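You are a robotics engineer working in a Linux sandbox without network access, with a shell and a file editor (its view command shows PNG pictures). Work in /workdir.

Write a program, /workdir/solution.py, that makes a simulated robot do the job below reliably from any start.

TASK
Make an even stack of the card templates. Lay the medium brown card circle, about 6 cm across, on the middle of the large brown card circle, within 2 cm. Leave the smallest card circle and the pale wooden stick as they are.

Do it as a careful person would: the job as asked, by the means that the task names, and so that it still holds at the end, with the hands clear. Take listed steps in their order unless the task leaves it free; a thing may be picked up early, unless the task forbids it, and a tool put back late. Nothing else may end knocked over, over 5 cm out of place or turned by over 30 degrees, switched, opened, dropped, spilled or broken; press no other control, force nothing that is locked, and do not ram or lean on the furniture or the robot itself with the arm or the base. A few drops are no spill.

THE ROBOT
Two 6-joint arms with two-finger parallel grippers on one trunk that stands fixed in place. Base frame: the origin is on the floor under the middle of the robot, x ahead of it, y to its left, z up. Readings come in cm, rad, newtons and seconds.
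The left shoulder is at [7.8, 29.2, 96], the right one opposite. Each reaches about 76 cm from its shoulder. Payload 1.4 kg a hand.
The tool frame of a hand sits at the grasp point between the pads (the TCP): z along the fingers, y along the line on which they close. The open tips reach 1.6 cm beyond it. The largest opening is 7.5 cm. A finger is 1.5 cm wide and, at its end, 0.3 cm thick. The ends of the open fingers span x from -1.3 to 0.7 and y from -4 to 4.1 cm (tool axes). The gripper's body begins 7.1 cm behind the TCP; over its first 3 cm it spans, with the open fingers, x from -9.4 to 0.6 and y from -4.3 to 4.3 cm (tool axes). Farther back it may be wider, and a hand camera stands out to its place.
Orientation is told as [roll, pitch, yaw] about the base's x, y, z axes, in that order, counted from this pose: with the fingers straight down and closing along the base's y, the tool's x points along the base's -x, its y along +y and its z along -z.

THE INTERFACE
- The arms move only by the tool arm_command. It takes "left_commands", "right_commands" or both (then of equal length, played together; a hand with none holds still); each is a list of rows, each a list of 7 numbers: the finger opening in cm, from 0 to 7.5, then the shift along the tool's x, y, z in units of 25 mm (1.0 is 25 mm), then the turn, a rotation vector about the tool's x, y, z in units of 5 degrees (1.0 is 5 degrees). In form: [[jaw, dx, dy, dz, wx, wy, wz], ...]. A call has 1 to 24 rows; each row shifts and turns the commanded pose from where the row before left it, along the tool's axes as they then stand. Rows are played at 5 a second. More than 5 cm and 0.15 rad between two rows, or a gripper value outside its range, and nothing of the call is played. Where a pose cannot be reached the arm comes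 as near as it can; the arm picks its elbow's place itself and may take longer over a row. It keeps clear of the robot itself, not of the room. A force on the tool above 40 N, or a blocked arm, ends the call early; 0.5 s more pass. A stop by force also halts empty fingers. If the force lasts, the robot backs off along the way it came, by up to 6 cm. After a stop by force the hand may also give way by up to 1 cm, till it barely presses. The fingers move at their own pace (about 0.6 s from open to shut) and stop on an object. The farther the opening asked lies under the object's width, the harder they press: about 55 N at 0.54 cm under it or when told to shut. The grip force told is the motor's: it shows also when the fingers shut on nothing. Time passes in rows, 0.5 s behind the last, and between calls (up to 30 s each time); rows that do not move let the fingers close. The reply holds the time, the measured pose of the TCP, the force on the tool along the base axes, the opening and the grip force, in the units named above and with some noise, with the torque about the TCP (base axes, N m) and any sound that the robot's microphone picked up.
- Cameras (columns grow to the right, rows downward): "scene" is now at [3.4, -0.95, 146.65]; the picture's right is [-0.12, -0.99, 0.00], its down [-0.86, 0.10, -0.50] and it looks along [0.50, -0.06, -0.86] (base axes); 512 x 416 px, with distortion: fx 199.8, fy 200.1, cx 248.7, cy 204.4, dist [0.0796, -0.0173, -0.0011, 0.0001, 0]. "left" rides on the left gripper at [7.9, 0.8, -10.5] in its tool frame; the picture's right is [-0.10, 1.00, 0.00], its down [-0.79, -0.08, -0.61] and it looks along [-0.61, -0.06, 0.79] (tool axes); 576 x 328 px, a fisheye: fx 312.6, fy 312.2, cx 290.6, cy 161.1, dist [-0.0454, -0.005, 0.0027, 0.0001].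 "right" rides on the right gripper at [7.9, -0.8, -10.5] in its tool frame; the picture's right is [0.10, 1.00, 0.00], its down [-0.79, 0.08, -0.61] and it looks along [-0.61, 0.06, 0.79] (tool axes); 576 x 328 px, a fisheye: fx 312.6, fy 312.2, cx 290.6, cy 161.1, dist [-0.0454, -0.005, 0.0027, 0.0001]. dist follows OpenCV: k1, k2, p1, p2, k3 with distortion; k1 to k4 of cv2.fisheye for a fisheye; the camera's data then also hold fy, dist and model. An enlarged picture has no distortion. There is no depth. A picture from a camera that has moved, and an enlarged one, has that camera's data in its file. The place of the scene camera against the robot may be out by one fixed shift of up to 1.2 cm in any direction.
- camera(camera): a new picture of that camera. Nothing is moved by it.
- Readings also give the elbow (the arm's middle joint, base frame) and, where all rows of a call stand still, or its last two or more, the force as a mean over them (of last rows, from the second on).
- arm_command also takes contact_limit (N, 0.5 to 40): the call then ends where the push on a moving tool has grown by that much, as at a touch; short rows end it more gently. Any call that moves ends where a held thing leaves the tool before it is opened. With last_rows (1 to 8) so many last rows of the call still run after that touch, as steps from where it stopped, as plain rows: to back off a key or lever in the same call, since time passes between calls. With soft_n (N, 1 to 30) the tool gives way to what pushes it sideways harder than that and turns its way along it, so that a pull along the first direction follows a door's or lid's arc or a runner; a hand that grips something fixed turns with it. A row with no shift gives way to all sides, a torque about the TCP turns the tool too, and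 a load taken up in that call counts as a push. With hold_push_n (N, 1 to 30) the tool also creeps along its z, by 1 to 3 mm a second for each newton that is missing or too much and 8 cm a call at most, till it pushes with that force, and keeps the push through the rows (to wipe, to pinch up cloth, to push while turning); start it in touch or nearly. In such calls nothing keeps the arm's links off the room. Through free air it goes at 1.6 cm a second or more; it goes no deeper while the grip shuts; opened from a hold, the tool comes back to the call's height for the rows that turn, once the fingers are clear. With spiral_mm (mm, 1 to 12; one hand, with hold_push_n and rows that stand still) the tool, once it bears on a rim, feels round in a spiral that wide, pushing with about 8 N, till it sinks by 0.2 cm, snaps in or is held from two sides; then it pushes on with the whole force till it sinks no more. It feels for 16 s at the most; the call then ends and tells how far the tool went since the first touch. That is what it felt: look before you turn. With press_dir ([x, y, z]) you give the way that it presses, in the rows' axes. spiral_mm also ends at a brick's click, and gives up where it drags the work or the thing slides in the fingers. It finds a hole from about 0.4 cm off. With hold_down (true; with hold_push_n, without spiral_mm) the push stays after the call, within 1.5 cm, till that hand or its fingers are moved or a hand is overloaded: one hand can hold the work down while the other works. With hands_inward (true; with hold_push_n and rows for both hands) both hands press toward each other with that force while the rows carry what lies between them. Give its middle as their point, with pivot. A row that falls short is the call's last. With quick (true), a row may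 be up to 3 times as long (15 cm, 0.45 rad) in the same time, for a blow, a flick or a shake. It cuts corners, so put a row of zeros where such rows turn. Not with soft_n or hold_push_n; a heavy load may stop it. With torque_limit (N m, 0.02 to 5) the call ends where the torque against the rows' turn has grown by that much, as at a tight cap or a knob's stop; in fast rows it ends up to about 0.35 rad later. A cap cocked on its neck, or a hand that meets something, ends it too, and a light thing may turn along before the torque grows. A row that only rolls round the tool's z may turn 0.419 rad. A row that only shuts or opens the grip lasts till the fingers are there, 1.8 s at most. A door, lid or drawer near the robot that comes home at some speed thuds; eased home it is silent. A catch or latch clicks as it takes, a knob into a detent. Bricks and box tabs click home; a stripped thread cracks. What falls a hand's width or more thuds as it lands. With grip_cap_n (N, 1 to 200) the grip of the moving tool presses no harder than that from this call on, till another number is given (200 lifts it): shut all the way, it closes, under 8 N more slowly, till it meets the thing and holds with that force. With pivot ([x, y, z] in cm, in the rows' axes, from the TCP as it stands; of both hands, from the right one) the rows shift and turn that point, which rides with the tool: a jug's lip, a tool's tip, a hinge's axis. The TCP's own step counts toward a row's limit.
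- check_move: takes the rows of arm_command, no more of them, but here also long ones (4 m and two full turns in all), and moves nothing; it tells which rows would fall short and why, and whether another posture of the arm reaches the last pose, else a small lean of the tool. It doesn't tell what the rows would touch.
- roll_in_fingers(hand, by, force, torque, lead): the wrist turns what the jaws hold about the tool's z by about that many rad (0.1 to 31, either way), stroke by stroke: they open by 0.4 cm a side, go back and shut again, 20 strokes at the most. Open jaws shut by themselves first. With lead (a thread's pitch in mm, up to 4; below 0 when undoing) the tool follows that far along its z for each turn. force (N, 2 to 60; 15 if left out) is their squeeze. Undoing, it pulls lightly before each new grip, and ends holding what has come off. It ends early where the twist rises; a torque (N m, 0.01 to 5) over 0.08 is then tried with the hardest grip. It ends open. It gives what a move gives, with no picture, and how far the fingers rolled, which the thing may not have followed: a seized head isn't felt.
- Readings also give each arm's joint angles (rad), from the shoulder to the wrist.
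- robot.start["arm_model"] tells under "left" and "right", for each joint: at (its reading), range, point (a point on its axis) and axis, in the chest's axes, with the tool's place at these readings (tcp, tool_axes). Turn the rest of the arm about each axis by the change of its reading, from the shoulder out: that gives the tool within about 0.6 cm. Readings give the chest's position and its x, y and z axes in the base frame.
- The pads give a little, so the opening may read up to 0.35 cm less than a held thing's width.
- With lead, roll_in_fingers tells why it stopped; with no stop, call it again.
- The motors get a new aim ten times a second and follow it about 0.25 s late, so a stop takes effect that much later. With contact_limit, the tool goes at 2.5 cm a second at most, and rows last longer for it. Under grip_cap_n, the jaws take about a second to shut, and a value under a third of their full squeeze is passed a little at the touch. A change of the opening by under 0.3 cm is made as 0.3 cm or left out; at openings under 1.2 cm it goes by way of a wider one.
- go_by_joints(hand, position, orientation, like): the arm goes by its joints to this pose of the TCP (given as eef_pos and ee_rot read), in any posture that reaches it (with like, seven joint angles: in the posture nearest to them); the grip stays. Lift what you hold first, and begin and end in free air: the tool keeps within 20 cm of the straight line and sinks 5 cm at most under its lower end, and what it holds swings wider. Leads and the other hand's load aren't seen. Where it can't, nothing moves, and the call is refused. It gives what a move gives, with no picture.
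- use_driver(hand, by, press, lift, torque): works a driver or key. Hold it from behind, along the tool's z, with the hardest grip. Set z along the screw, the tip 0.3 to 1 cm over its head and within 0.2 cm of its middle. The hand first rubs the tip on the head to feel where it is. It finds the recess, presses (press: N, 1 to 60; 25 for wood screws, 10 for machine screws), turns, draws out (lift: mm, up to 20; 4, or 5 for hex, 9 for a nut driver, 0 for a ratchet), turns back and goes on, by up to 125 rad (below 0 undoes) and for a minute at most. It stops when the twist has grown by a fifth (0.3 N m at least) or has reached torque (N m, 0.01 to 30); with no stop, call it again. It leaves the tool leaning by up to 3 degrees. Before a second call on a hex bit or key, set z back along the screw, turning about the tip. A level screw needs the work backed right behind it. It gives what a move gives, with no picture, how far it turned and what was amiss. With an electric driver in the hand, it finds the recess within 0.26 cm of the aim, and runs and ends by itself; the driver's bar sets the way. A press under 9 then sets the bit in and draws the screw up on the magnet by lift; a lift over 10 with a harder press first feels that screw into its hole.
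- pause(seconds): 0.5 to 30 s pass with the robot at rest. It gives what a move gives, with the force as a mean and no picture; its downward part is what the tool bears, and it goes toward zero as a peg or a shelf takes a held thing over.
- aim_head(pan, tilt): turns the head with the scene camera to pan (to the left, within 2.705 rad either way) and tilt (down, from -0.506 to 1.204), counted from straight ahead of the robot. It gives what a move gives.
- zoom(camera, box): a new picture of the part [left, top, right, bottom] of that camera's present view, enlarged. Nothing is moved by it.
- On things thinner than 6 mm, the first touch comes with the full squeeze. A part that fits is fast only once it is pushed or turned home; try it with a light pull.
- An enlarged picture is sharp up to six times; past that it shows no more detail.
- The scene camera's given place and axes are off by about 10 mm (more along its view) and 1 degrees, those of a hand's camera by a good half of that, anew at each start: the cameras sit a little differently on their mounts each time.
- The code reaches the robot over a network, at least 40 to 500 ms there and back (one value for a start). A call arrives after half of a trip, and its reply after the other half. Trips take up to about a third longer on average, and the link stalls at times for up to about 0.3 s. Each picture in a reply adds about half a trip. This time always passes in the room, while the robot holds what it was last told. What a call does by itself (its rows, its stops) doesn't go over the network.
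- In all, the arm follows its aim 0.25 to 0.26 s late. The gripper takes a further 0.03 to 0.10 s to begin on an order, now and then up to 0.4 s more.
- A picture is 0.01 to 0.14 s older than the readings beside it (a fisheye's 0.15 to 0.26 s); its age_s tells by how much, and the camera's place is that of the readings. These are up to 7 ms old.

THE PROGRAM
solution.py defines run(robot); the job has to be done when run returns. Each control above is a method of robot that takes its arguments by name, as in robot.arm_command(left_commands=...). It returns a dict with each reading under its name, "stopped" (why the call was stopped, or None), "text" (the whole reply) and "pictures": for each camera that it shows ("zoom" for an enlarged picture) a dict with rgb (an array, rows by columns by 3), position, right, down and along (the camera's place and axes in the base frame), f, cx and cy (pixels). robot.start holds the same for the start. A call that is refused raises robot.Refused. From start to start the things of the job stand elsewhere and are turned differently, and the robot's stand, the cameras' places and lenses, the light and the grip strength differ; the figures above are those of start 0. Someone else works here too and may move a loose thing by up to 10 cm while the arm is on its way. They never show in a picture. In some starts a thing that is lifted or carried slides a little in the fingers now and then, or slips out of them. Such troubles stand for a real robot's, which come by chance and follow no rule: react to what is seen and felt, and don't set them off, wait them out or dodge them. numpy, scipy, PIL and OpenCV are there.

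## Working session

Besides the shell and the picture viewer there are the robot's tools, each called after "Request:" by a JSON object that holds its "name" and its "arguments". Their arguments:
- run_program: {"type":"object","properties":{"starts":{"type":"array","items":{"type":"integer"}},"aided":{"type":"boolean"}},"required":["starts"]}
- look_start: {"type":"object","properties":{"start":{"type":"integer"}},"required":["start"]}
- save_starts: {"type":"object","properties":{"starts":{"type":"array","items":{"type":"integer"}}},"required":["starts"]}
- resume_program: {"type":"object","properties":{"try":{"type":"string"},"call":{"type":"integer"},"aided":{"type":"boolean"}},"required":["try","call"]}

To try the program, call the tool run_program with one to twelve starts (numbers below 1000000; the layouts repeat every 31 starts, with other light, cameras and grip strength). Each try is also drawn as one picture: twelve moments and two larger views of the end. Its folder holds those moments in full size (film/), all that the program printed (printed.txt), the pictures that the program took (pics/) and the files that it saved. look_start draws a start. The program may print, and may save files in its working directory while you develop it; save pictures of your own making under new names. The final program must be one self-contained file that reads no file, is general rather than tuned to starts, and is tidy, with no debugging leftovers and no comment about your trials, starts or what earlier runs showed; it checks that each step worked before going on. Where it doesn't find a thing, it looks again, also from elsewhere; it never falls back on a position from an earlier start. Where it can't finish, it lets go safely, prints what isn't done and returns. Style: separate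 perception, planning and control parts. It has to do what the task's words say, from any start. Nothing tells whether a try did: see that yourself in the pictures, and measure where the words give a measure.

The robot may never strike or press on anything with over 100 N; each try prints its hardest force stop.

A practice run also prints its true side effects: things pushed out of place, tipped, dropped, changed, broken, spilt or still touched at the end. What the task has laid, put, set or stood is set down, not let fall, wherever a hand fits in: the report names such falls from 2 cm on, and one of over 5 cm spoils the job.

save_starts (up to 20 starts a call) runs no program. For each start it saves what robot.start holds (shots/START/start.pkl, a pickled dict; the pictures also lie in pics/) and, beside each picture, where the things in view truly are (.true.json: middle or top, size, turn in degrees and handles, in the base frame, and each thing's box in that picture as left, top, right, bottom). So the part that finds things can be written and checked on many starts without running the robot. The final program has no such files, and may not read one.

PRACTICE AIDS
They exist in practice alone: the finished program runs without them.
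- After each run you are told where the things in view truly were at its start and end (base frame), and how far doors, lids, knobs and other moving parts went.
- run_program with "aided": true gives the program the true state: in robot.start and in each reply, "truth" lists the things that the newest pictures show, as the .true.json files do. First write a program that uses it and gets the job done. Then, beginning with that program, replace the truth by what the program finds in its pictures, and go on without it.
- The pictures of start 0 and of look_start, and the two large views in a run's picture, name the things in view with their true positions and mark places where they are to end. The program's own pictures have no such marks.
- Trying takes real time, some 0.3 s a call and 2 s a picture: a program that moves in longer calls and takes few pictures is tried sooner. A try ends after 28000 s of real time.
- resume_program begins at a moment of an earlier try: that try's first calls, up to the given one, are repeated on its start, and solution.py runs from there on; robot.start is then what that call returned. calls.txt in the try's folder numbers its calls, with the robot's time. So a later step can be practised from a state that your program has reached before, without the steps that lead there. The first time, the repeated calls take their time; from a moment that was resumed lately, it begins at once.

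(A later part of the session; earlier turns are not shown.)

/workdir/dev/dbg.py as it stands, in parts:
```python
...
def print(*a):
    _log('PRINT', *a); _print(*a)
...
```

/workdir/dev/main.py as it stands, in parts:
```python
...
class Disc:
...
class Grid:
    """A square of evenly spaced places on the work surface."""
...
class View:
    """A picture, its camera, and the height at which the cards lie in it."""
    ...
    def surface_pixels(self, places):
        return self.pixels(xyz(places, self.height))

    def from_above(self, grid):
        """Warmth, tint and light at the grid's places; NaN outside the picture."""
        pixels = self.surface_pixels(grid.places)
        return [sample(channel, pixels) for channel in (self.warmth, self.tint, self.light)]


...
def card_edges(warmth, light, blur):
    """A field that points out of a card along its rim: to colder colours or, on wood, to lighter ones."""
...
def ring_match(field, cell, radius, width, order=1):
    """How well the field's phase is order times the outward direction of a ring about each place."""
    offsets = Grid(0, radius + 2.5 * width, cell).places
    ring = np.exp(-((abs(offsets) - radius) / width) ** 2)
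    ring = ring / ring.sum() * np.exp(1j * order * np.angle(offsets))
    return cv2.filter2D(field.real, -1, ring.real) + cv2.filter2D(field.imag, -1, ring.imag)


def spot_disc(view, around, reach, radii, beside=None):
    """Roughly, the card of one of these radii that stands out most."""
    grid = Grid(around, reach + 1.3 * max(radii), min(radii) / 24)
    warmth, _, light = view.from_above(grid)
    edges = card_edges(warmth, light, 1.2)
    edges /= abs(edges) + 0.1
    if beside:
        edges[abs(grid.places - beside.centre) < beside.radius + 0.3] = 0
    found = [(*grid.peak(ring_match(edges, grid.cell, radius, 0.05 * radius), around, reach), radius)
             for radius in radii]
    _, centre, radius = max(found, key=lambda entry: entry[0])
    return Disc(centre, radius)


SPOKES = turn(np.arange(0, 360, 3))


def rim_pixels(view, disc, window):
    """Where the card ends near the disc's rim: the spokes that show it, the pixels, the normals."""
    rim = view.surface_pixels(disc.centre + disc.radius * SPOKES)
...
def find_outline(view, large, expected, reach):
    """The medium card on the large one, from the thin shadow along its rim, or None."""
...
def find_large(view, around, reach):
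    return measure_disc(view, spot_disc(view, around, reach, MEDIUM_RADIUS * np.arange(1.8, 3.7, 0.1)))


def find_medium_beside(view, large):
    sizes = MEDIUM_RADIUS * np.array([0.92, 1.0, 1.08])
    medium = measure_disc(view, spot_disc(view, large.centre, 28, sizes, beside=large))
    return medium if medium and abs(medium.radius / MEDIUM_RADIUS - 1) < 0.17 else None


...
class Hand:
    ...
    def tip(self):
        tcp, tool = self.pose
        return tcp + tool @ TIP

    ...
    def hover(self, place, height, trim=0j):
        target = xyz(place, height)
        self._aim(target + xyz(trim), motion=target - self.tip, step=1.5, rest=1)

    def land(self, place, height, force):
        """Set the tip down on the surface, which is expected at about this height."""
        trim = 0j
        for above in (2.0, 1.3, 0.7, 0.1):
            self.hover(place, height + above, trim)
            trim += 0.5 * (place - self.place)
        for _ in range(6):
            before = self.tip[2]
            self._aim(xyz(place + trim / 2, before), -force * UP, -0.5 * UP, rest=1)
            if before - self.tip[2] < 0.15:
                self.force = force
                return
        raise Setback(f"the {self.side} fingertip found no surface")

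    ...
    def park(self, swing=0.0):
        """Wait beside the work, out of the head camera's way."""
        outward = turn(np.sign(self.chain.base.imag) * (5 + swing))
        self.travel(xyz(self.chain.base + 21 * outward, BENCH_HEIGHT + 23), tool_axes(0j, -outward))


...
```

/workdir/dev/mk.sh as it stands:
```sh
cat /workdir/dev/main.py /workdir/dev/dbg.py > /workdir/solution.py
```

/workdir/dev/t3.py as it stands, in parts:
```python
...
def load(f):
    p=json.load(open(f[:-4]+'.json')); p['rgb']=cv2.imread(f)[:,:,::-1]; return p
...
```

View /workdir/runs/022_start1/film.png

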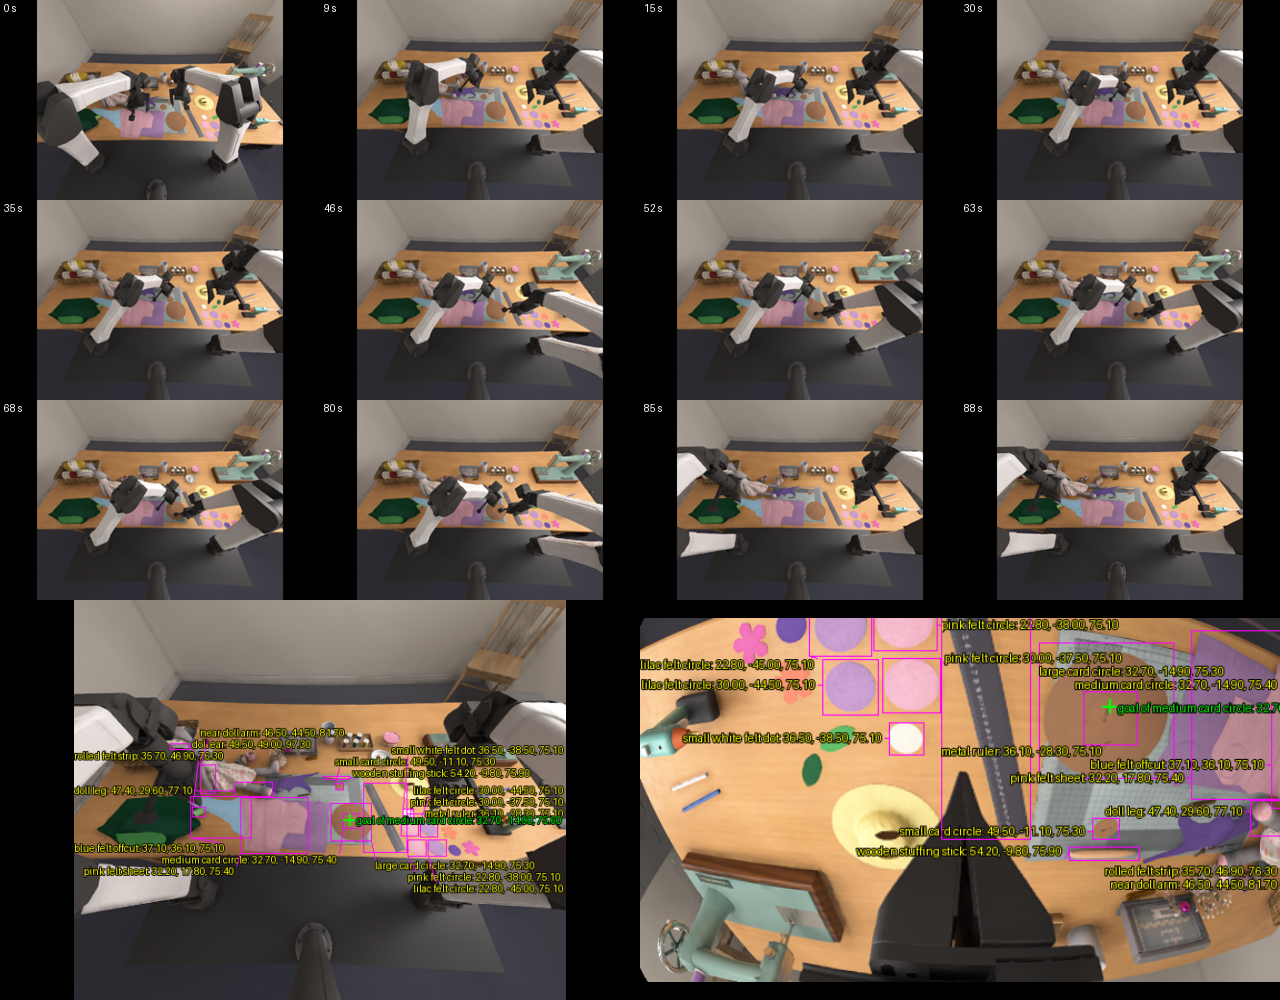

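Request:
{"name": "run_program", "arguments": {"starts": [0,2,6,7], "aided": true}}

```text
start 0: the program ran to its end; ended at 108 s after 79 calls; force stops 0; side effects: none; picture: runs/023_start0/film.png
truly, at the start (base frame, cm): medium card circle middle [55.5, -0.7, 75.3], its own corners [[53.3, 1.5, 75.3], [53.3, -2.8, 75.3], [57.7, -2.8, 75.3], [57.7, 1.5, 75.3]], 100% lying open; large card circle middle [43.0, -10.0, 75.3], its own corners [[37.3, -4.3, 75.3], [37.3, -15.7, 75.3], [48.7, -15.7, 75.3], [48.7, -4.3, 75.3]], 100% lying open; wooden stuffing stick middle [61.3, -8.5, 75.9], turned 71.0 degrees; small card circle middle [59.6, -6.1, 75.3], its own corners [[58.2, -4.7, 75.3], [58.2, -7.5, 75.3], [60.9, -7.5, 75.3], [60.9, -4.7, 75.3]], 100% lying open; lilac felt sheet middle [41.4, 11.4, 75.4], its own corners [[31.8, 22.4, 75.3], [29.7, 0.8, 75.1], [50.6, -1.7, 75.4], [49.8, 24.8, 75.4]], 100% lying open; pink felt sheet middle [42.2, 22.8, 75.4], its own corners [[30.7, 31.0, 75.1], [29.6, 17.8, 75.1], [49.0, 10.4, 75.5], [52.0, 37.1, 75.2]], 100% lying open; cutting mat middle [49.6, 5.6, 75.1], turned -90.0 degrees; short pencil middle [54.5, 9.5, 75.7], turned -78.0 degrees; purple felt offcut middle [60.6, 17.2, 75.5], its own corners [[57.3, 27.8, 75.4], [55.4, 7.1, 75.4], [67.5, 3.7, 75.4], [60.2, 30.2, 75.3]], 100% lying open; drawing compass middle [65.1, 19.9, 75.7], turned -90.0 degrees; doll leg middle [57.4, 34.6, 77.1], turned to -0.0 degrees (shut -12.0, open 85.0); blue felt offcut middle [47.1, 41.1, 75.1], its own corners [[37.7, 36.6, 75.1], [35.5, 31.8, 75.1], [53.6, 33.7, 75.1], [54.7, 59.1, 75.1]], 100% lying open; metal ruler middle [46.1, -23.3, 75.1], turned 14.0 degrees; pink felt circle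 middle [32.8, -33.0, 75.1], its own corners [[30.7, -30.9, 75.1], [30.7, -35.1, 75.1], [34.9, -35.1, 75.1], [34.9, -30.9, 75.1]], 100% lying open; pink felt circle middle [40.0, -32.5, 75.1], its own corners [[37.9, -30.4, 75.1], [37.9, -34.6, 75.1], [42.1, -34.6, 75.1], [42.1, -30.4, 75.1]], 100% lying open; doll leg middle [66.1, 33.5, 77.1], turned to -0.1 degrees (shut -12.0, open 85.0)
truly, at the end (base frame, cm): medium card circle middle [43.0, -9.7, 75.4], its own corners [[40.5, -8.0, 75.4], [41.3, -12.2, 75.4], [45.5, -11.5, 75.4], [44.8, -7.2, 75.4]], 100% lying open; large card circle middle [43.1, -9.8, 75.3], its own corners [[37.3, -4.2, 75.3], [37.5, -15.6, 75.3], [49.0, -15.4, 75.3], [48.7, -4.0, 75.3]], 100% lying open; wooden stuffing stick middle [61.3, -8.5, 75.9], turned 71.0 degrees; small card circle middle [59.5, -6.1, 75.3], its own corners [[58.2, -4.8, 75.3], [58.2, -7.5, 75.3], [60.9, -7.5, 75.3], [60.9, -4.8, 75.3]], 100% lying open; pink felt circle middle [32.8, -33.0, 75.1], its own corners [[30.7, -30.9, 75.1], [30.7, -35.1, 75.1], [34.9, -35.1, 75.1], [34.9, -30.9, 75.1]], 100% lying open; lilac felt circle middle [32.8, -40.0, 75.1], its own corners [[30.7, -37.9, 75.1], [30.7, -42.1, 75.1], [34.9, -42.1, 75.1], [34.9, -37.9, 75.1]], 100% lying open; pink felt circle middle [40.0, -32.5, 75.1], its own corners [[37.9, -30.4, 75.1], [37.9, -34.6, 75.1], [42.1, -34.6, 75.1], [42.1, -30.4, 75.1]], 100% lying open; small purple felt dot middle [32.0, -46.0, 75.1], its own corners [[30.6, -44.6, 75.1], [30.6, -47.4, 75.1], [33.4, -47.4, 75.1], [33.4, -44.6, 75.1]], 100% lying open; lilac felt circle middle [40.0, -39.5, 75.1], its own corners [[37.9, -37.4, 75.1], [37.9, -41.6, 75.1], [42.1, -41.6, 75.1], [42.1, -37.4, 75.1]], 100%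 lying open; pink felt sheet middle [42.2, 22.8, 75.4], its own corners [[30.7, 31.0, 75.1], [29.6, 17.8, 75.1], [49.0, 10.4, 75.5], [52.0, 37.1, 75.2]], 100% lying open; coral felt flower middle [38.8, -46.8, 75.1], its own corners [[37.1, -44.5, 75.1], [36.0, -47.7, 75.1], [41.5, -47.7, 75.1], [40.5, -44.5, 75.1]], 100% lying open; small white felt dot middle [46.5, -33.5, 75.1], its own corners [[45.1, -32.1, 75.1], [45.1, -34.9, 75.1], [47.9, -34.9, 75.1], [47.9, -32.1, 75.1]], 100% lying open; pink felt flower middle [33.0, -52.0, 75.1], its own corners [[31.3, -49.7, 75.1], [30.2, -52.9, 75.1], [35.7, -52.9, 75.1], [34.7, -49.7, 75.1]], 100% lying open; metal ruler middle [46.1, -23.3, 75.1], turned 14.0 degrees; light felt leaf middle [46.5, -42.1, 75.1], its own corners [[45.1, -39.6, 75.1], [45.8, -43.4, 75.1], [47.8, -44.5, 75.1], [47.2, -40.6, 75.1]], 100% lying open; blue felt offcut middle [47.1, 41.1, 75.1], its own corners [[37.7, 36.6, 75.1], [35.5, 31.8, 75.1], [53.6, 33.7, 75.1], [54.7, 59.1, 75.1]], 100% lying open
truly, parts that move: doll leg turns from -12 (shut) to 85 (open) degrees: -0 at the start, -0 to -0 on the way, -0 at the end; doll leg turns from -12 (shut) to 85 (open) degrees: -0.1 at the start, -0.1 to -0.1 on the way, -0.1 at the end; doll leg turns from -12 (shut) to 85 (open) degrees: -0 at the start, -0 to -0 on the way, -0 at the end; near doll arm turns from -40 (shut) to 170 (open) degrees: 0 at the start, 0 to 0 on the way, 0 at the end; doll ear turns from -60 (shut) to 60 (open) degrees: 0.1 at the start, 0.1 to 0.1 on the way, 0.1 at the end; compass leg turns from 8 (shut) to 90 (open) degrees: 48.1 at the start, 48.1 to 48.1 on the way, 48.1 at the end
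The medium card lies 0.2 cm from the middle of the large one.

start 2: the program ran to its end; ended at 112 s after 116 calls; force stops 0; side effects: none; picture: runs/023_start2/film.png
truly, at the start (base frame, cm): medium card circle middle [50.5, 9.3, 75.3], its own corners [[48.3, 11.5, 75.3], [48.3, 7.2, 75.3], [52.7, 7.2, 75.3], [52.7, 11.5, 75.3]], 100% lying open; large card circle middle [38.0, 0.0, 75.3], its own corners [[32.3, 5.7, 75.3], [32.3, -5.7, 75.3], [43.7, -5.7, 75.3], [43.7, 5.7, 75.3]], 100% lying open; wooden stuffing stick middle [48.2, -0.7, 75.9], turned -97.0 degrees; small card circle middle [54.6, 3.9, 75.3], its own corners [[53.2, 5.3, 75.3], [53.2, 2.5, 75.3], [55.9, 2.5, 75.3], [55.9, 5.3, 75.3]], 100% lying open; lilac felt sheet middle [36.4, 21.4, 75.4], its own corners [[26.8, 32.4, 75.3], [24.7, 10.8, 75.1], [45.6, 8.3, 75.4], [44.8, 34.8, 75.4]], 100% lying open; cutting mat middle [44.6, 15.6, 75.1], turned -90.0 degrees; pink felt sheet middle [37.2, 32.8, 75.4], its own corners [[25.8, 41.0, 75.1], [24.6, 27.8, 75.1], [44.0, 20.4, 75.5], [47.0, 47.1, 75.2]], 100% lying open; metal ruler middle [41.1, -13.3, 75.1], turned 14.0 degrees; pink felt circle middle [27.8, -23.0, 75.1], its own corners [[25.7, -20.9, 75.1], [25.7, -25.1, 75.1], [29.9, -25.1, 75.1], [29.9, -20.9, 75.1]], 100% lying open; short pencil middle [49.5, 19.5, 75.7], turned -78.0 degrees; pink felt circle middle [35.0, -22.5, 75.1], its own corners [[32.9, -20.4, 75.1], [32.9, -24.6, 75.1], [37.1, -24.6, 75.1], [37.1, -20.4, 75.1]], 100% lying open; small white felt dot middle [41.5, -23.5, 75.1], its own corners [[40.1, -22.1, 75.1], [40.1, -24.9, 75.1], [42.9, -24.9, 75.1], [42.9, -22.1, 75.1]], 100% lying open; lilac felt circle middle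 [27.8, -30.0, 75.1], its own corners [[25.7, -27.9, 75.1], [25.7, -32.1, 75.1], [29.9, -32.1, 75.1], [29.9, -27.9, 75.1]], 100% lying open; lilac felt circle middle [35.0, -29.5, 75.1], its own corners [[32.9, -27.4, 75.1], [32.9, -31.6, 75.1], [37.1, -31.6, 75.1], [37.1, -27.4, 75.1]], 100% lying open; purple felt offcut middle [55.6, 27.2, 75.5], its own corners [[52.3, 37.8, 75.4], [50.4, 17.1, 75.4], [62.5, 13.7, 75.4], [55.2, 40.2, 75.3]], 100% lying open; light felt leaf middle [41.5, -32.1, 75.1], its own corners [[40.2, -29.6, 75.1], [40.8, -33.4, 75.1], [42.8, -34.5, 75.1], [42.2, -30.6, 75.1]], 100% lying open
truly, at the end (base frame, cm): medium card circle middle [38.3, 0.4, 75.4], its own corners [[35.8, 2.2, 75.4], [36.5, -2.1, 75.4], [40.8, -1.3, 75.4], [40.1, 2.9, 75.4]], 100% lying open; large card circle middle [38.1, 0.3, 75.3], its own corners [[32.3, 5.9, 75.3], [32.5, -5.5, 75.3], [43.9, -5.3, 75.3], [43.8, 6.1, 75.3]], 100% lying open; wooden stuffing stick middle [48.2, -0.7, 75.9], turned -97.0 degrees; small card circle middle [54.5, 3.9, 75.3], its own corners [[53.2, 5.3, 75.3], [53.2, 2.5, 75.3], [55.9, 2.5, 75.3], [55.9, 5.3, 75.3]], 100% lying open; lilac felt circle middle [27.8, -30.0, 75.1], its own corners [[25.7, -27.9, 75.1], [25.7, -32.1, 75.1], [29.9, -32.1, 75.1], [29.9, -27.9, 75.1]], 100% lying open; small purple felt dot middle [27.0, -36.0, 75.1], its own corners [[25.6, -34.6, 75.1], [25.6, -37.4, 75.1], [28.4, -37.4, 75.1], [28.4, -34.6, 75.1]], 100% lying open; glue gun switch middle [35.0, -53.0, 87.6], slid to 0.0 (shut 0.0, open 1.2); lilac felt circle middle [35.0, -29.5, 75.1], its own corners [[32.9, -27.4, 75.1], [32.9, -31.6, 75.1], [37.1, -31.6, 75.1], [37.1, -27.4, 75.1]], 100% lying open; coral felt flower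 middle [33.8, -36.8, 75.1], its own corners [[32.1, -34.5, 75.1], [31.0, -37.7, 75.1], [36.6, -37.7, 75.1], [35.5, -34.5, 75.1]], 100% lying open; pink felt circle middle [27.8, -23.0, 75.1], its own corners [[25.7, -20.9, 75.1], [25.7, -25.1, 75.1], [29.9, -25.1, 75.1], [29.9, -20.9, 75.1]], 100% lying open; pink felt sheet middle [37.2, 32.8, 75.4], its own corners [[25.8, 41.0, 75.1], [24.6, 27.8, 75.1], [44.0, 20.4, 75.5], [47.0, 47.1, 75.2]], 100% lying open; pink felt flower middle [28.0, -42.0, 75.1], its own corners [[26.3, -39.7, 75.1], [25.2, -42.9, 75.1], [30.7, -42.9, 75.1], [29.7, -39.7, 75.1]], 100% lying open; glue gun trigger middle [35.0, -51.2, 82.1], slid to -0.0 (shut 0.0, open 1.2); pink felt circle middle [35.0, -22.5, 75.1], its own corners [[32.9, -20.4, 75.1], [32.9, -24.6, 75.1], [37.1, -24.6, 75.1], [37.1, -20.4, 75.1]], 100% lying open; lilac felt sheet middle [36.4, 21.4, 75.4], its own corners [[26.8, 32.4, 75.3], [24.7, 10.8, 75.1], [45.6, 8.2, 75.4], [44.8, 34.7, 75.4]], 100% lying open; light felt leaf middle [41.5, -32.1, 75.1], its own corners [[40.2, -29.6, 75.1], [40.8, -33.4, 75.1], [42.8, -34.5, 75.1], [42.2, -30.6, 75.1]], 100% lying open
truly, parts that move: doll leg turns from -12 (shut) to 85 (open) degrees: -0 at the start, -0 to -0 on the way, -0 at the end; glue gun switch slides from 0 (shut) to 12 (open) mm: 0 at the start, 0 to 0 on the way, 0 at the end; glue gun trigger slides from 0 (shut) to 12 (open) mm: -0 at the start, -0 to -0 on the way, -0 at the end; compass leg turns from 8 (shut) to 90 (open) degrees: 48.1 at the start, 48.1 to 48.1 on the way, 48.1 at the end
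Setback: there is no free way between the cards.
Setback: there is no free way between the cards.
Setback: there is no free way between the cards.
Setback: there is no free way between the cards.
Setback: there is no free way between the cards.
Setback: there is no free way between the cards.
Setback: there is no free way between the cards.
Setback: there is no free way between the cards.
Not done: the medium card is not stacked on the large one; the medium card is 15.5 cm from the middle of the large one.

start 6: the program ran to its end; ended at 117 s after 112 calls; force stops 0; side effects: none; picture: runs/023_start6/film.png
truly, at the start (base frame, cm): medium card circle middle [55.5, 4.3, 75.3], its own corners [[53.3, 6.5, 75.3], [53.3, 2.2, 75.3], [57.7, 2.2, 75.3], [57.7, 6.5, 75.3]], 100% lying open; large card circle middle [43.0, -5.0, 75.3], its own corners [[37.3, 0.7, 75.3], [37.3, -10.7, 75.3], [48.7, -10.7, 75.3], [48.7, 0.7, 75.3]], 100% lying open; wooden stuffing stick middle [57.5, -6.8, 75.9], turned 37.0 degrees; small card circle middle [59.6, -1.1, 75.3], its own corners [[58.2, 0.3, 75.3], [58.2, -2.5, 75.3], [60.9, -2.5, 75.3], [60.9, 0.3, 75.3]], 100% lying open; lilac felt sheet middle [41.4, 16.4, 75.4], its own corners [[31.8, 27.4, 75.3], [29.7, 5.8, 75.1], [50.6, 3.3, 75.4], [49.8, 29.8, 75.4]], 100% lying open; pink felt sheet middle [42.2, 27.8, 75.4], its own corners [[30.7, 36.0, 75.1], [29.6, 22.8, 75.1], [49.0, 15.4, 75.5], [52.0, 42.1, 75.2]], 100% lying open; cutting mat middle [49.6, 10.6, 75.1], turned -90.0 degrees; pink felt circle middle [32.8, -28.0, 75.1], its own corners [[30.7, -25.9, 75.1], [30.7, -30.1, 75.1], [34.9, -30.1, 75.1], [34.9, -25.9, 75.1]], 100% lying open; metal ruler middle [46.1, -18.3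, 75.1], turned 14.0 degrees; short pencil middle [54.5, 14.5, 75.7], turned -78.0 degrees; pink felt circle middle [40.0, -27.5, 75.1], its own corners [[37.9, -25.4, 75.1], [37.9, -29.6, 75.1], [42.1, -29.6, 75.1], [42.1, -25.4, 75.1]], 100% lying open; lilac felt circle middle [32.8, -35.0, 75.1], its own corners [[30.7, -32.9, 75.1], [30.7, -37.1, 75.1], [34.9, -37.1, 75.1], [34.9, -32.9, 75.1]], 100% lying open; small white felt dot middle [46.5, -28.5, 75.1], its own corners [[45.1, -27.1, 75.1], [45.1, -29.9, 75.1], [47.9, -29.9, 75.1], [47.9, -27.1, 75.1]], 100% lying open; lilac felt circle middle [40.0, -34.5, 75.1], its own corners [[37.9, -32.4, 75.1], [37.9, -36.6, 75.1], [42.1, -36.6, 75.1], [42.1, -32.4, 75.1]], 100% lying open; purple felt offcut middle [60.6, 22.2, 75.5], its own corners [[57.3, 32.8, 75.4], [55.4, 12.1, 75.4], [67.5, 8.7, 75.4], [60.2, 35.2, 75.3]], 100% lying open; small purple felt dot middle [32.0, -41.0, 75.1], its own corners [[30.6, -39.6, 75.1], [30.6, -42.4, 75.1], [33.4, -42.4, 75.1], [33.4, -39.6, 75.1]], 100% lying open
truly, at the end (base frame, cm): medium card circle middle [43.1, -4.8, 75.4], its own corners [[40.8, -2.8, 75.4], [41.1, -7.1, 75.4], [45.4, -6.8, 75.4], [45.1, -2.5, 75.4]], 100% lying open; large card circle middle [43.2, -5.0, 75.3], its own corners [[37.5, 0.8, 75.3], [37.5, -10.7, 75.3], [48.9, -10.7, 75.3], [49.0, 0.7, 75.3]], 100% lying open; wooden stuffing stick middle [57.5, -6.8, 75.9], turned 37.0 degrees; small card circle middle [59.5, -1.1, 75.3], its own corners [[58.2, 0.2, 75.3], [58.2, -2.5, 75.3], [60.9, -2.5, 75.3], [60.9, 0.2, 75.3]], 100% lying open; lilac felt circle middle [32.8, -35.0, 75.1], its own corners [[30.7, -32.9, 75.1], [30.7, -37.1, 75.1], [34.9, -37.1, 75.1], [34.9, -32.9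, 75.1]], 100% lying open; pink felt circle middle [32.8, -28.0, 75.1], its own corners [[30.7, -25.9, 75.1], [30.7, -30.1, 75.1], [34.9, -30.1, 75.1], [34.9, -25.9, 75.1]], 100% lying open; small purple felt dot middle [32.0, -41.0, 75.1], its own corners [[30.6, -39.6, 75.1], [30.6, -42.4, 75.1], [33.4, -42.4, 75.1], [33.4, -39.6, 75.1]], 100% lying open; lilac felt circle middle [40.0, -34.5, 75.1], its own corners [[37.9, -32.4, 75.1], [37.9, -36.6, 75.1], [42.1, -36.6, 75.1], [42.1, -32.4, 75.1]], 100% lying open; pink felt circle middle [40.0, -27.5, 75.1], its own corners [[37.9, -25.4, 75.1], [37.9, -29.6, 75.1], [42.1, -29.6, 75.1], [42.1, -25.4, 75.1]], 100% lying open; coral felt flower middle [38.8, -41.8, 75.1], its own corners [[37.1, -39.5, 75.1], [36.0, -42.7, 75.1], [41.5, -42.7, 75.1], [40.5, -39.5, 75.1]], 100% lying open; pink felt sheet middle [42.2, 27.8, 75.4], its own corners [[30.7, 36.0, 75.1], [29.6, 22.8, 75.1], [49.0, 15.4, 75.5], [52.0, 42.1, 75.2]], 100% lying open; pink felt flower middle [33.0, -47.0, 75.1], its own corners [[31.3, -44.7, 75.1], [30.2, -47.9, 75.1], [35.7, -47.9, 75.1], [34.7, -44.7, 75.1]], 100% lying open; small white felt dot middle [46.5, -28.5, 75.1], its own corners [[45.1, -27.1, 75.1], [45.1, -29.9, 75.1], [47.9, -29.9, 75.1], [47.9, -27.1, 75.1]], 100% lying open; glue gun switch middle [40.0, -58.0, 87.6], slid to 0.0 (shut 0.0, open 1.2); light felt leaf middle [46.5, -37.1, 75.1], its own corners [[45.2, -34.6, 75.1], [45.8, -38.4, 75.1], [47.8, -39.5, 75.1], [47.2, -35.6, 75.1]], 100% lying open; lilac felt sheet middle [41.4, 16.4, 75.4], its own corners [[31.8, 27.4, 75.3], [29.7, 5.8, 75.1], [50.6, 3.3, 75.4], [49.8, 29.7, 75.4]], 100% lying open
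truly, parts that move: doll leg turns from -12 (shut) to 85 (open) degrees: -0 at the start, -0 to -0 on the way, -0 at the end; glue gun switch slides from 0 (shut) to 12 (open) mm: 0 at the start, 0 to 0 on the way, 0 at the end; compass leg turns from 8 (shut) to 90 (open) degrees: 48.1 at the start, 48.1 to 48.1 on the way, 48.1 at the end
Setback: there is no free way between the cards.
Setback: there is no free way between the cards.
Setback: there is no free way between the cards.
Setback: there is no free way between the cards.
Setback: there is no free way between the cards.
Setback: there is no free way between the cards.
Setback: there is no free way between the cards.
Setback: there is no free way between the cards.
Not done: the medium card is not stacked on the large one; the medium card is 15.5 cm from the middle of the large one.

start 7: the program ran to its end; ended at 85 s after 68 calls; force stops 0; side effects: none; picture: runs/023_start7/film.png
truly, at the start (base frame, cm): medium card circle middle [45.5, -5.7, 75.3], its own corners [[43.3, -3.5, 75.3], [43.3, -7.8, 75.3], [47.6, -7.8, 75.3], [47.7, -3.5, 75.3]], 100% lying open; large card circle middle [33.0, -15.0, 75.3], its own corners [[27.3, -9.3, 75.3], [27.3, -20.7, 75.3], [38.7, -20.7, 75.3], [38.7, -9.3, 75.3]], 100% lying open; wooden stuffing stick middle [48.0, -13.8, 75.9], turned -163.0 degrees; small card circle middle [49.6, -11.1, 75.3], its own corners [[48.2, -9.7, 75.3], [48.2, -12.5, 75.3], [50.9, -12.5, 75.3], [50.9, -9.7, 75.3]], 100% lying open; lilac felt sheet middle [31.4, 6.4, 75.4], its own corners [[21.8, 17.4, 75.3], [19.7, -4.2, 75.1], [40.6, -6.7, 75.4], [39.8, 19.8, 75.4]], 100% lying open; metal ruler middle [36.1, -28.3, 75.1], turned 14.0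 degrees; pink felt sheet middle [32.2, 17.8, 75.4], its own corners [[20.7, 26.0, 75.1], [19.6, 12.8, 75.1], [39.0, 5.4, 75.5], [42.0, 32.1, 75.2]], 100% lying open; cutting mat middle [39.6, 0.6, 75.1], turned -90.0 degrees; short pencil middle [44.5, 4.5, 75.7], turned -78.0 degrees; pink felt circle middle [30.0, -37.5, 75.1], its own corners [[27.9, -35.4, 75.1], [27.9, -39.6, 75.1], [32.1, -39.6, 75.1], [32.1, -35.4, 75.1]], 100% lying open; pink felt circle middle [22.8, -38.0, 75.1], its own corners [[20.7, -35.9, 75.1], [20.7, -40.1, 75.1], [24.9, -40.1, 75.1], [24.9, -35.9, 75.1]], 100% lying open; small white felt dot middle [36.5, -38.5, 75.1], its own corners [[35.1, -37.1, 75.1], [35.1, -39.9, 75.1], [37.9, -39.9, 75.1], [37.9, -37.1, 75.1]], 100% lying open; purple felt offcut middle [50.6, 12.2, 75.5], its own corners [[47.3, 22.8, 75.4], [45.4, 2.1, 75.4], [57.5, -1.3, 75.4], [50.2, 25.2, 75.3]], 100% lying open; lilac felt circle middle [30.0, -44.5, 75.1], its own corners [[27.9, -42.4, 75.1], [27.9, -46.6, 75.1], [32.1, -46.6, 75.1], [32.1, -42.4, 75.1]], 100% lying open; drawing compass middle [55.1, 14.9, 75.7], turned -90.0 degrees; lilac felt circle middle [22.8, -45.0, 75.1], its own corners [[20.7, -42.9, 75.1], [20.7, -47.1, 75.1], [24.9, -47.1, 75.1], [24.9, -42.9, 75.1]], 100% lying open
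truly, at the end (base frame, cm): medium card circle middle [32.9, -15.0, 75.4], its own corners [[30.6, -13.1, 75.4], [31.0, -17.4, 75.4], [35.3, -16.9, 75.4], [34.9, -12.7, 75.4]], 100% lying open; large card circle middle [32.8, -15.0, 75.3], its own corners [[27.0, -9.3, 75.3], [27.1, -20.7, 75.3], [38.6, -20.6, 75.3], [38.5, -9.2, 75.3]], 100% lying open; wooden stuffing stick middle [48.0, -13.8, 75.9], turned -163.0 degrees; small card circle middle [49.6, -11.1, 75.3], its own corners [[48.2, -9.7, 75.3], [48.2, -12.5, 75.3], [50.9, -12.5, 75.3], [50.9, -9.7, 75.3]], 100% lying open; pink felt circle middle [30.0, -37.5, 75.1], its own corners [[27.9, -35.4, 75.1], [27.9, -39.6, 75.1], [32.1, -39.6, 75.1], [32.1, -35.4, 75.1]], 100% lying open; pink felt circle middle [22.8, -38.0, 75.1], its own corners [[20.7, -35.9, 75.1], [20.7, -40.1, 75.1], [24.9, -40.1, 75.1], [24.9, -35.9, 75.1]], 100% lying open; metal ruler middle [36.1, -28.3, 75.1], turned 14.0 degrees; blue felt offcut middle [37.1, 36.1, 75.1], its own corners [[27.6, 31.6, 75.1], [25.5, 26.8, 75.1], [43.6, 28.7, 75.1], [44.7, 54.1, 75.1]], 100% lying open; small white felt dot middle [36.5, -38.5, 75.1], its own corners [[35.1, -37.1, 75.1], [35.1, -39.9, 75.1], [37.9, -39.9, 75.1], [37.9, -37.1, 75.1]], 100% lying open; lilac felt circle middle [30.0, -44.5, 75.1], its own corners [[27.9, -42.4, 75.1], [27.9, -46.6, 75.1], [32.1, -46.6, 75.1], [32.1, -42.4, 75.1]], 100% lying open; doll ear middle [49.5, 49.0, 97.3], turned to 1.1 degrees (shut -60.0, open 60.0); lilac felt circle middle [22.8, -45.0, 75.1], its own corners [[20.7, -42.9, 75.1], [20.7, -47.1, 75.1], [24.9, -47.1, 75.1], [24.9, -42.9, 75.1]], 100% lying open; pink felt sheet middle [32.2, 17.8, 75.4], its own corners [[20.7, 26.0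, 75.1], [19.6, 12.8, 75.1], [39.0, 5.4, 75.5], [42.0, 32.1, 75.2]], 100% lying open; rolled felt strip middle [35.7, 46.9, 76.3], its own corners [[37.3, 46.2, 77.4], [36.4, 45.6, 75.2], [34.5, 48.0, 75.4], [35.3, 48.6, 77.5]], 30% lying open; near doll arm middle [46.5, 44.5, 81.7], turned to 0.0 degrees (shut -40.0, open 170.0); doll leg middle [47.4, 29.6, 77.1], turned to -0.0 degrees (shut -12.0, open 85.0)
truly, parts that move: doll ear turns from -60 (shut) to 60 (open) degrees: 0.1 at the start, 0.1 to 1.1 on the way, 1.1 at the end; near doll arm turns from -40 (shut) to 170 (open) degrees: 0 at the start, 0 to 0 on the way, 0 at the end; doll leg turns from -12 (shut) to 85 (open) degrees: -0 at the start, -0 to -0 on the way, -0 at the end; compass leg turns from 8 (shut) to 90 (open) degrees: 48.1 at the start, 48.1 to 48.1 on the way, 48.1 at the end
The medium card lies 0.1 cm from the middle of the large one.
```

```bash
cd /workdir && cat > dev/lg.sh <<'EOF'
for d in "$@"; do echo == $d; grep -v 'arm_command\|go_by_joints\|aim_head\| park(\|back_off' /workdir/runs/$d/log.txt | sed 's/ t=None//; s/ cpu .*//; s/ px=\[[^]]*\]//; s/ mz=.*//' | sed -z 's/\n  TRACK/ TR/g'; done
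EOF
bash dev/lg.sh 023_start2 | head -64 | cut -c1-230; python - <<'EOF'
import pickle,sys,numpy as np,cv2
sys.path.insert(0,'/workdir/dev'); import main as m
out=[]
for r in ('023_start2','023_start6'):
    d=pickle.load(open(f'/workdir/runs/{r}/dbg.pkl','rb'))
    p=[p['zoom'] for n,p in d['pics'] if 'zoom' in p][-1]
    v=m.View(p); L=m.find_large(v,m.WORK_AREA,m.WORK_REACH); M=m.find_medium_beside(v,L); print(L,M)
    im=p['rgb'][...,::-1].copy()
    for q in v.surface_pixels(M.centre+M.radius*m.SPOKES[::4]): cv2.circle(im,tuple(int(round(x)) for x in q),0,(0,255,0),-1)
    out.append(im)
cv2.imwrite('/workdir/v0.png',np.hstack(out))
EOF
```

```text
== 023_start2
   [4] camera TRUE L=(38.00,0.00) M-L=(12.50,9.30) |15.58|
   [5] zoom TRUE L=(38.00,0.00) M-L=(12.50,9.30) |15.58|
SURVEY L=(38.23,-1.24) r=8.35 M-L=(12.94,9.59) r=3.09
 stack(.)
   plan_route (10.76,8.94) (8.59,8.29) (8.01,6.80) (1.79,1.73)
   plan_slider z=[ 0.13 -0.36 -0.93] x=[-0.82  0.49 -0.3 ]
 approach(left, ., ., True, (1.79,1.73))
left come_near((52.96,10.08), .)
   [8] camera TRUE L=(38.00,0.00) M-L=(12.50,9.30) |15.58| TR L=(37.73,-0.82) M-L=(12.93,9.58) |16.09| tip-M=(0.83,5.54) |5.60| h=75.52 tilt=[0.3  2.31] yaw=-0.2 range=14.31 sup=[0.53 1.  ]
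   [10] camera TRUE L=(38.00,0.00) M-L=(12.50,9.30) |15.58| TR L=(37.73,-0.86) M-L=(12.90,9.51) |16.03| tip-M=(1.87,1.78) |2.58| h=75.85 tilt=[0.39 2.3 ] yaw=-0.2 range=14.31 sup=[0.52 1.  ]
   [11] zoom TRUE L=(38.00,0.00) M-L=(12.50,9.30) |15.58|
   has_changed False
 set_down(left, ., True, (1.79,1.73), 0.25)
left land((52.42,10.38), 75.85, 3.00)
   [18] camera TRUE L=(38.00,0.00) M-L=(12.50,9.30) |15.58| TR L=(37.94,-1.33) M-L=(12.87,9.43) |15.95| tip-M=(1.73,2.29) |2.87| h=75.70 tilt=[0.17 2.01] yaw=-0.2 range=13.72 sup=[0.49 0.88]
left lift()
left land((52.60,9.82), 75.70, 3.00)
   [26] camera TRUE L=(38.00,0.00) M-L=(12.50,9.30) |15.58| TR L=(37.93,-0.92) M-L=(12.84,9.44) |15.93| tip-M=(1.84,1.37) |2.30| h=75.73 tilt=[0.25 2.  ] yaw=-0.2 range=13.98 sup=[0.47 0.92]
 cross_rim(left, ., .)
left drag((-2.07,-0.50), 2.00)
   [29] camera TRUE L=(38.00,0.00) M-L=(10.70,8.90) |13.92| TR L=(37.74,-1.12) M-L=(11.12,9.04) |14.33| tip-M=(1.77,1.46) |2.30| h=75.83 tilt=[0.47 2.04] yaw=-0.2 range=14.00 sup=[0.53 0.82]
left drag((-2.54,-0.74), 2.00)
   [32] camera TRUE L=(38.00,0.00) M-L=(8.20,8.10) |11.53| TR L=(37.84,-1.25) M-L=(8.53,8.32) |11.92| tip-M=(1.77,1.49) |2.32| h=75.83 tilt=[0.45 2.12] yaw=-0.2 range=14.02 sup=[0.62 0.67]
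left press(10.00)
left drag((-0.52,-1.53), 1.50)
   [36] camera TRUE L=(38.00,-0.10) M-L=(7.80,7.20) |10.62| TR L=(37.74,-1.43) M-L=(8.23,7.24) |10.96| tip-M=(1.72,1.53) |2.30| h=75.66 tilt=[0.51 2.02] yaw=-0.2 range=13.90 sup=[0.53 0.53]
left press(3.00)
 slide_to_middle(left, right, ., .)
left drag((-1.15,-1.01), 2.00)
   [40] camera TRUE L=(37.90,-0.10) M-L=(7.10,6.40) |9.56| TR L=(37.89,-1.69) M-L=(7.31,6.45) |9.74| tip-M=(1.66,1.87) |2.50| h=75.91 tilt=[0.63 2.31] yaw=-0.2 range=13.72 sup=[0.55 0.44]
   plan_holder (-4.76,-4.20) z=[ 0.33  0.29 -0.9 ] x=[-0.45  0.89  0.12]
 approach(right, ., ., False, (-4.76,-4.20))
right come_near((33.47,-5.44), .)
   [43] camera TRUE L=(37.90,-0.10) M-L=(7.00,6.30) |9.42| TR L=(39.29,-0.80) M-L=(12.94,9.59) |16.11| tip-M=(-22.66,-17.71) |28.76| h=74.12 tilt=[ 0.04 -4.11] yaw=0.0 range=14.35 sup=[0.48]
   [45] camera TRUE L=(37.90,-0.10) M-L=(7.00,6.30) |9.42| TR L=(39.04,-0.83) M-L=(12.94,9.59) |16.11| tip-M=(-17.50,-13.76) |22.26| h=73.94 tilt=[-0.18 -2.93] yaw=0.0 range=14.35 sup=[0.47]
 set_down(right, ., False, (-4.76,-4.20), 0.70)
right land((34.28,-5.02), 73.94, 3.00)
   [51] camera TRUE L=(38.20,0.30) M-L=(6.60,5.90) |8.85| TR L=(38.66,-0.33) M-L=(12.94,9.59) |16.11| tip-M=(-16.88,-14.02) |21.94| h=75.08 tilt=[-0.   -3.15] yaw=0.0 range=15.71 sup=[0.46]
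right press(6.00)
left drag(0, 2.00)
   [53] camera TRUE L=(38.20,0.30) M-L=(6.60,5.90) |8.85| TR L=(38.34,-1.35) M-L=(6.82,6.05) |9.12| tip-M=(1.69,1.91) |2.55| h=75.91 tilt=[0.66 2.38] yaw=-0.2 range=13.70 sup=[0.57 0.42]
left drag((-1.49,-1.32), 2.00)
   [56] camera TRUE L=(38.20,0.30) M-L=(5.10,4.60) |6.87|
   find_outline (43.26,3.16) TR L=(37.81,-0.92) M-L=(5.15,4.41) |6.78| tip-M=(2.29,1.88) |2.96| h=75.86 tilt=[0.67 1.07] yaw=-0.2 range=14.28 sup=[0.57]
   find_outline (42.96,3.49)
left drag((-2.66,-2.28), 1.30)
   [61] camera TRUE L=(38.20,0.30) M-L=(2.60,2.40) |3.54|
   find_outline (40.78,1.46) TR L=(38.13,-0.94) M-L=(2.62,2.43) |3.58| tip-M=(1.77,1.54) |2.35| h=75.99 tilt=[1.26 1.72] yaw=-0.2 range=14.35 sup=[0.62]
left drag((-2.56,-2.38), 1.30)
   [65] camera TRUE L=(38.20,0.30) M-L=(0.20,0.10) |0.22|
   find_outline (38.36,-0.84) TR L=(38.22,-0.97) M-L=(0.15,0.12) |0.19| tip-M=(1.76,1.51) |2.32| h=76.07 tilt=[1.44 1.52] yaw=-0.2 range=14.32 sup=[0.6]
right lift(2.00)
left lift(2.00)
   [75] camera TRUE L=(38.10,0.30) M-L=(0.20,0.10) |0.22|
   [76] zoom TRUE L=(38.10,0.30) M-L=(0.20,0.10) |0.22|
SURVEY L=(38.36,-0.92) r=8.33 M-L=(-13.29,7.99) r=2.76
 stack(.)
PRINT Setback: there is no free way between the cards.
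   [80] camera TRUE L=(38.10,0.30) M-L=(0.20,0.10) |0.22|
   [81] zoom TRUE L=(38.10,0.30) M-L=(0.20,0.10) |0.22|
SURVEY L=(38.37,-0.92) r=8.34 M-L=(-13.30,8.00) r=2.75
 stack(.)
PRINT Setback: there is no free way between the cards.
Disc(centre=(38.36548510809876-0.9167014010225265j), radius=np.float64(8.335813097076134)) Disc(centre=(25.063800315698753+7.08422674748455j), radius=np.float64(2.7479493044728556))
Disc(centre=(43.71876333707259-3.590116834756582j), radius=np.float64(8.198197568139896)) Disc(centre=(30.487417252830227+4.395054381313639j), radius=np.float64(2.861729421607987))
```

View /workdir/v0.png

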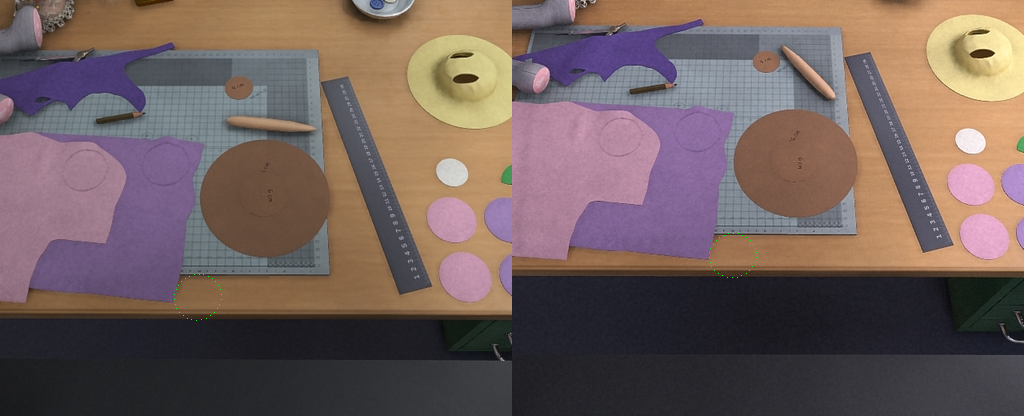

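```bash
cd /workdir && python - <<'EOF'
s=open('dev/main.py').read()
a=s.index('def spot_disc('); b=s.index('SPOKES = ')
s=s[:a]+'''def spot_disc(view, around, reach, radii, beside=None):
    """Roughly, the card of one of these radii that stands out most; beside is one of the same stock."""
    grid = Grid(around, reach + 1.3 * max(radii), min(radii) / 24)
    warmth, tint, light = view.from_above(grid)
    edges = card_edges(warmth, light, 1.2)
    edges /= abs(edges) + 0.1
    likeness = 1.0
    if beside:
        inside = abs(grid.places - beside.centre) < beside.radius + 0.3
        edges[inside] = 0
        unlike = np.hypot(warmth - np.nanmedian(warmth[inside]), 3 * (tint - np.nanmedian(tint[inside])))
        likeness = cv2.blur((unlike < 0.15).astype(float), (28, 28))
    found = [(*grid.peak(likeness * ring_match(edges, grid.cell, radius, 0.05 * radius), around, reach), radius)
             for radius in radii]
    _, centre, radius = max(found, key=lambda entry: entry[0])
    return Disc(centre, radius)


'''+s[b:]
s=s.replace('''        for above in (2.0, 1.3, 0.7, 0.1):
            self.hover(place, height + above, trim)
            trim += 0.5 * (place - self.place)
''','''        for level in height + np.array([2.0, 1.4, 1.0, 0.6, 0.2]):
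            before = self.tip[2]
            self.hover(place, level, trim)
            if self.tip[2] > level + 0.3 and abs(self.tip[2] - before) < 0.08:
                break
            trim += 0.4 * (place - self.place)
''')
open('dev/main.py','w').write(s)
EOF
cat > dev/t10.py <<'EOF'
# offline check of the scene perception on every wide zoom saved so far
import pickle,sys,glob,re,numpy as np,cv2
sys.path.insert(0,'/workdir/dev'); import main as m
c=lambda z:f"({z.real:.2f},{z.imag:.2f})"
sc=[]
pk=m.Grid.peak
def peak(s,*a): r=pk(s,*a); sc.append(r[0]); return r
m.Grid.peak=peak
fr=m.fit_rims; sup=[]
def fit(*a): r=fr(*a); sup.append(r[1][0]); return r
m.fit_rims=fit
for f in sorted(glob.glob(sys.argv[1] if len(sys.argv)>1 else '/workdir/runs/*/dbg.pkl')):
    d=pickle.load(open(f,'rb')); P=d['pics']; log=open(f.replace('dbg.pkl','log.txt')).read(); seen=set()
    for i,(n,p) in enumerate(P):
        if 'scene' not in p: continue
        t=re.search(rf'\[{n}\] camera.*M-L=(\S+)',log); t=t and t[1]
        if t and t in seen: continue
        seen.add(t)
        v=m.View(P[i+1][1]['zoom']); sc.clear(); sup.clear(); L=m.find_large(v,m.WORK_AREA,m.WORK_REACH); a=max(sc); sc.clear()
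        M=m.find_medium_beside(v,L); b=max(sc); sc.clear(); o=''
        if i+2<len(P) and 'zoom' in P[i+2][1]:
            O=m.find_outline(m.View(P[i+2][1]['zoom']),L,m.Disc(L.centre,3.05),L.radius); o=f"outline {O and c(O.centre-L.centre)} {sc[0]:.2f}"
        print(f.split('/')[-2],n,'true',t,f"L r={L.radius:.2f} s={a:.2f} sup={sup[0]:.2f} | M",M and (c(M.centre-L.centre),round(M.radius,2)),f"s={b:.2f} sup={sup[1]:.2f}",o)
EOF
python dev/t10.py
```

```text
021_start1 4 true (12.50,9.30) L r=8.32 s=0.52 sup=0.98 | M ('(12.94,9.53)', np.float64(3.07)) s=0.57 sup=1.00 
021_start1 76 true (8.70,3.50) L r=8.31 s=0.45 sup=0.89 | M ('(9.04,3.63)', np.float64(3.07)) s=0.39 sup=0.71 
021_start1 104 true (8.40,3.60) L r=8.32 s=0.45 sup=0.89 | M ('(8.69,3.70)', np.float64(3.08)) s=0.37 sup=0.68 
021_start1 129 true (8.30,3.70) L r=8.32 s=0.45 sup=0.88 | M ('(8.60,3.77)', np.float64(3.08)) s=0.37 sup=0.67 
021_start1 183 true (8.20,3.80) L r=8.32 s=0.45 sup=0.88 | M ('(8.48,3.86)', np.float64(3.09)) s=0.37 sup=0.67 
021_start1 237 true (7.90,3.90) L r=8.31 s=0.45 sup=0.88 | M ('(8.23,4.06)', np.float64(3.08)) s=0.36 sup=0.65 
021_start1 264 true (7.80,4.00) L r=8.32 s=0.45 sup=0.88 | M ('(8.13,4.08)', np.float64(3.08)) s=0.35 sup=0.65 
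022_start1 4 true (12.50,9.30) L r=8.32 s=0.52 sup=0.98 | M ('(12.94,9.53)', np.float64(3.07)) s=0.57 sup=1.00 
022_start1 68 true (0.00,0.00) L r=8.32 s=0.52 sup=0.98 | M None s=0.13 sup=1.00 outline (-0.10,0.15) 0.17
023_start0 4 true (12.50,9.30) L r=8.21 s=0.52 sup=0.97 | M ('(12.63,9.55)', np.float64(3.05)) s=0.58 sup=1.00 
023_start0 77 true (-0.10,0.10) L r=8.21 s=0.54 sup=0.99 | M None s=0.23 sup=0.74 outline (-0.15,0.15) 0.25
023_start2 4 true (12.50,9.30) L r=8.35 s=0.51 sup=0.94 | M ('(12.94,9.59)', np.float64(3.09)) s=0.56 sup=1.00 
023_start2 75 true (0.20,0.10) L r=8.33 s=0.52 sup=0.94 | M None s=0.14 sup=1.00 
023_start6 4 true (12.50,9.30) L r=8.19 s=0.52 sup=0.97 | M ('(12.77,9.51)', np.float64(3.04)) s=0.57 sup=1.00 
023_start6 71 true (-0.10,0.20) L r=8.20 s=0.52 sup=0.95 | M None s=0.13 sup=1.00 
023_start7 4 true (12.50,9.30) L r=8.22 s=0.51 sup=0.97 | M ('(12.68,9.48)', np.float64(3.03)) s=0.57 sup=1.00 
023_start7 66 true (0.10,0.00) L r=8.23 s=0.51 sup=0.97 | M None s=0.26 sup=0.85 outline (0.05,0.05) 0.18
```

```bash
cd /workdir && bash dev/mk.sh
```

```text
(no output)
```

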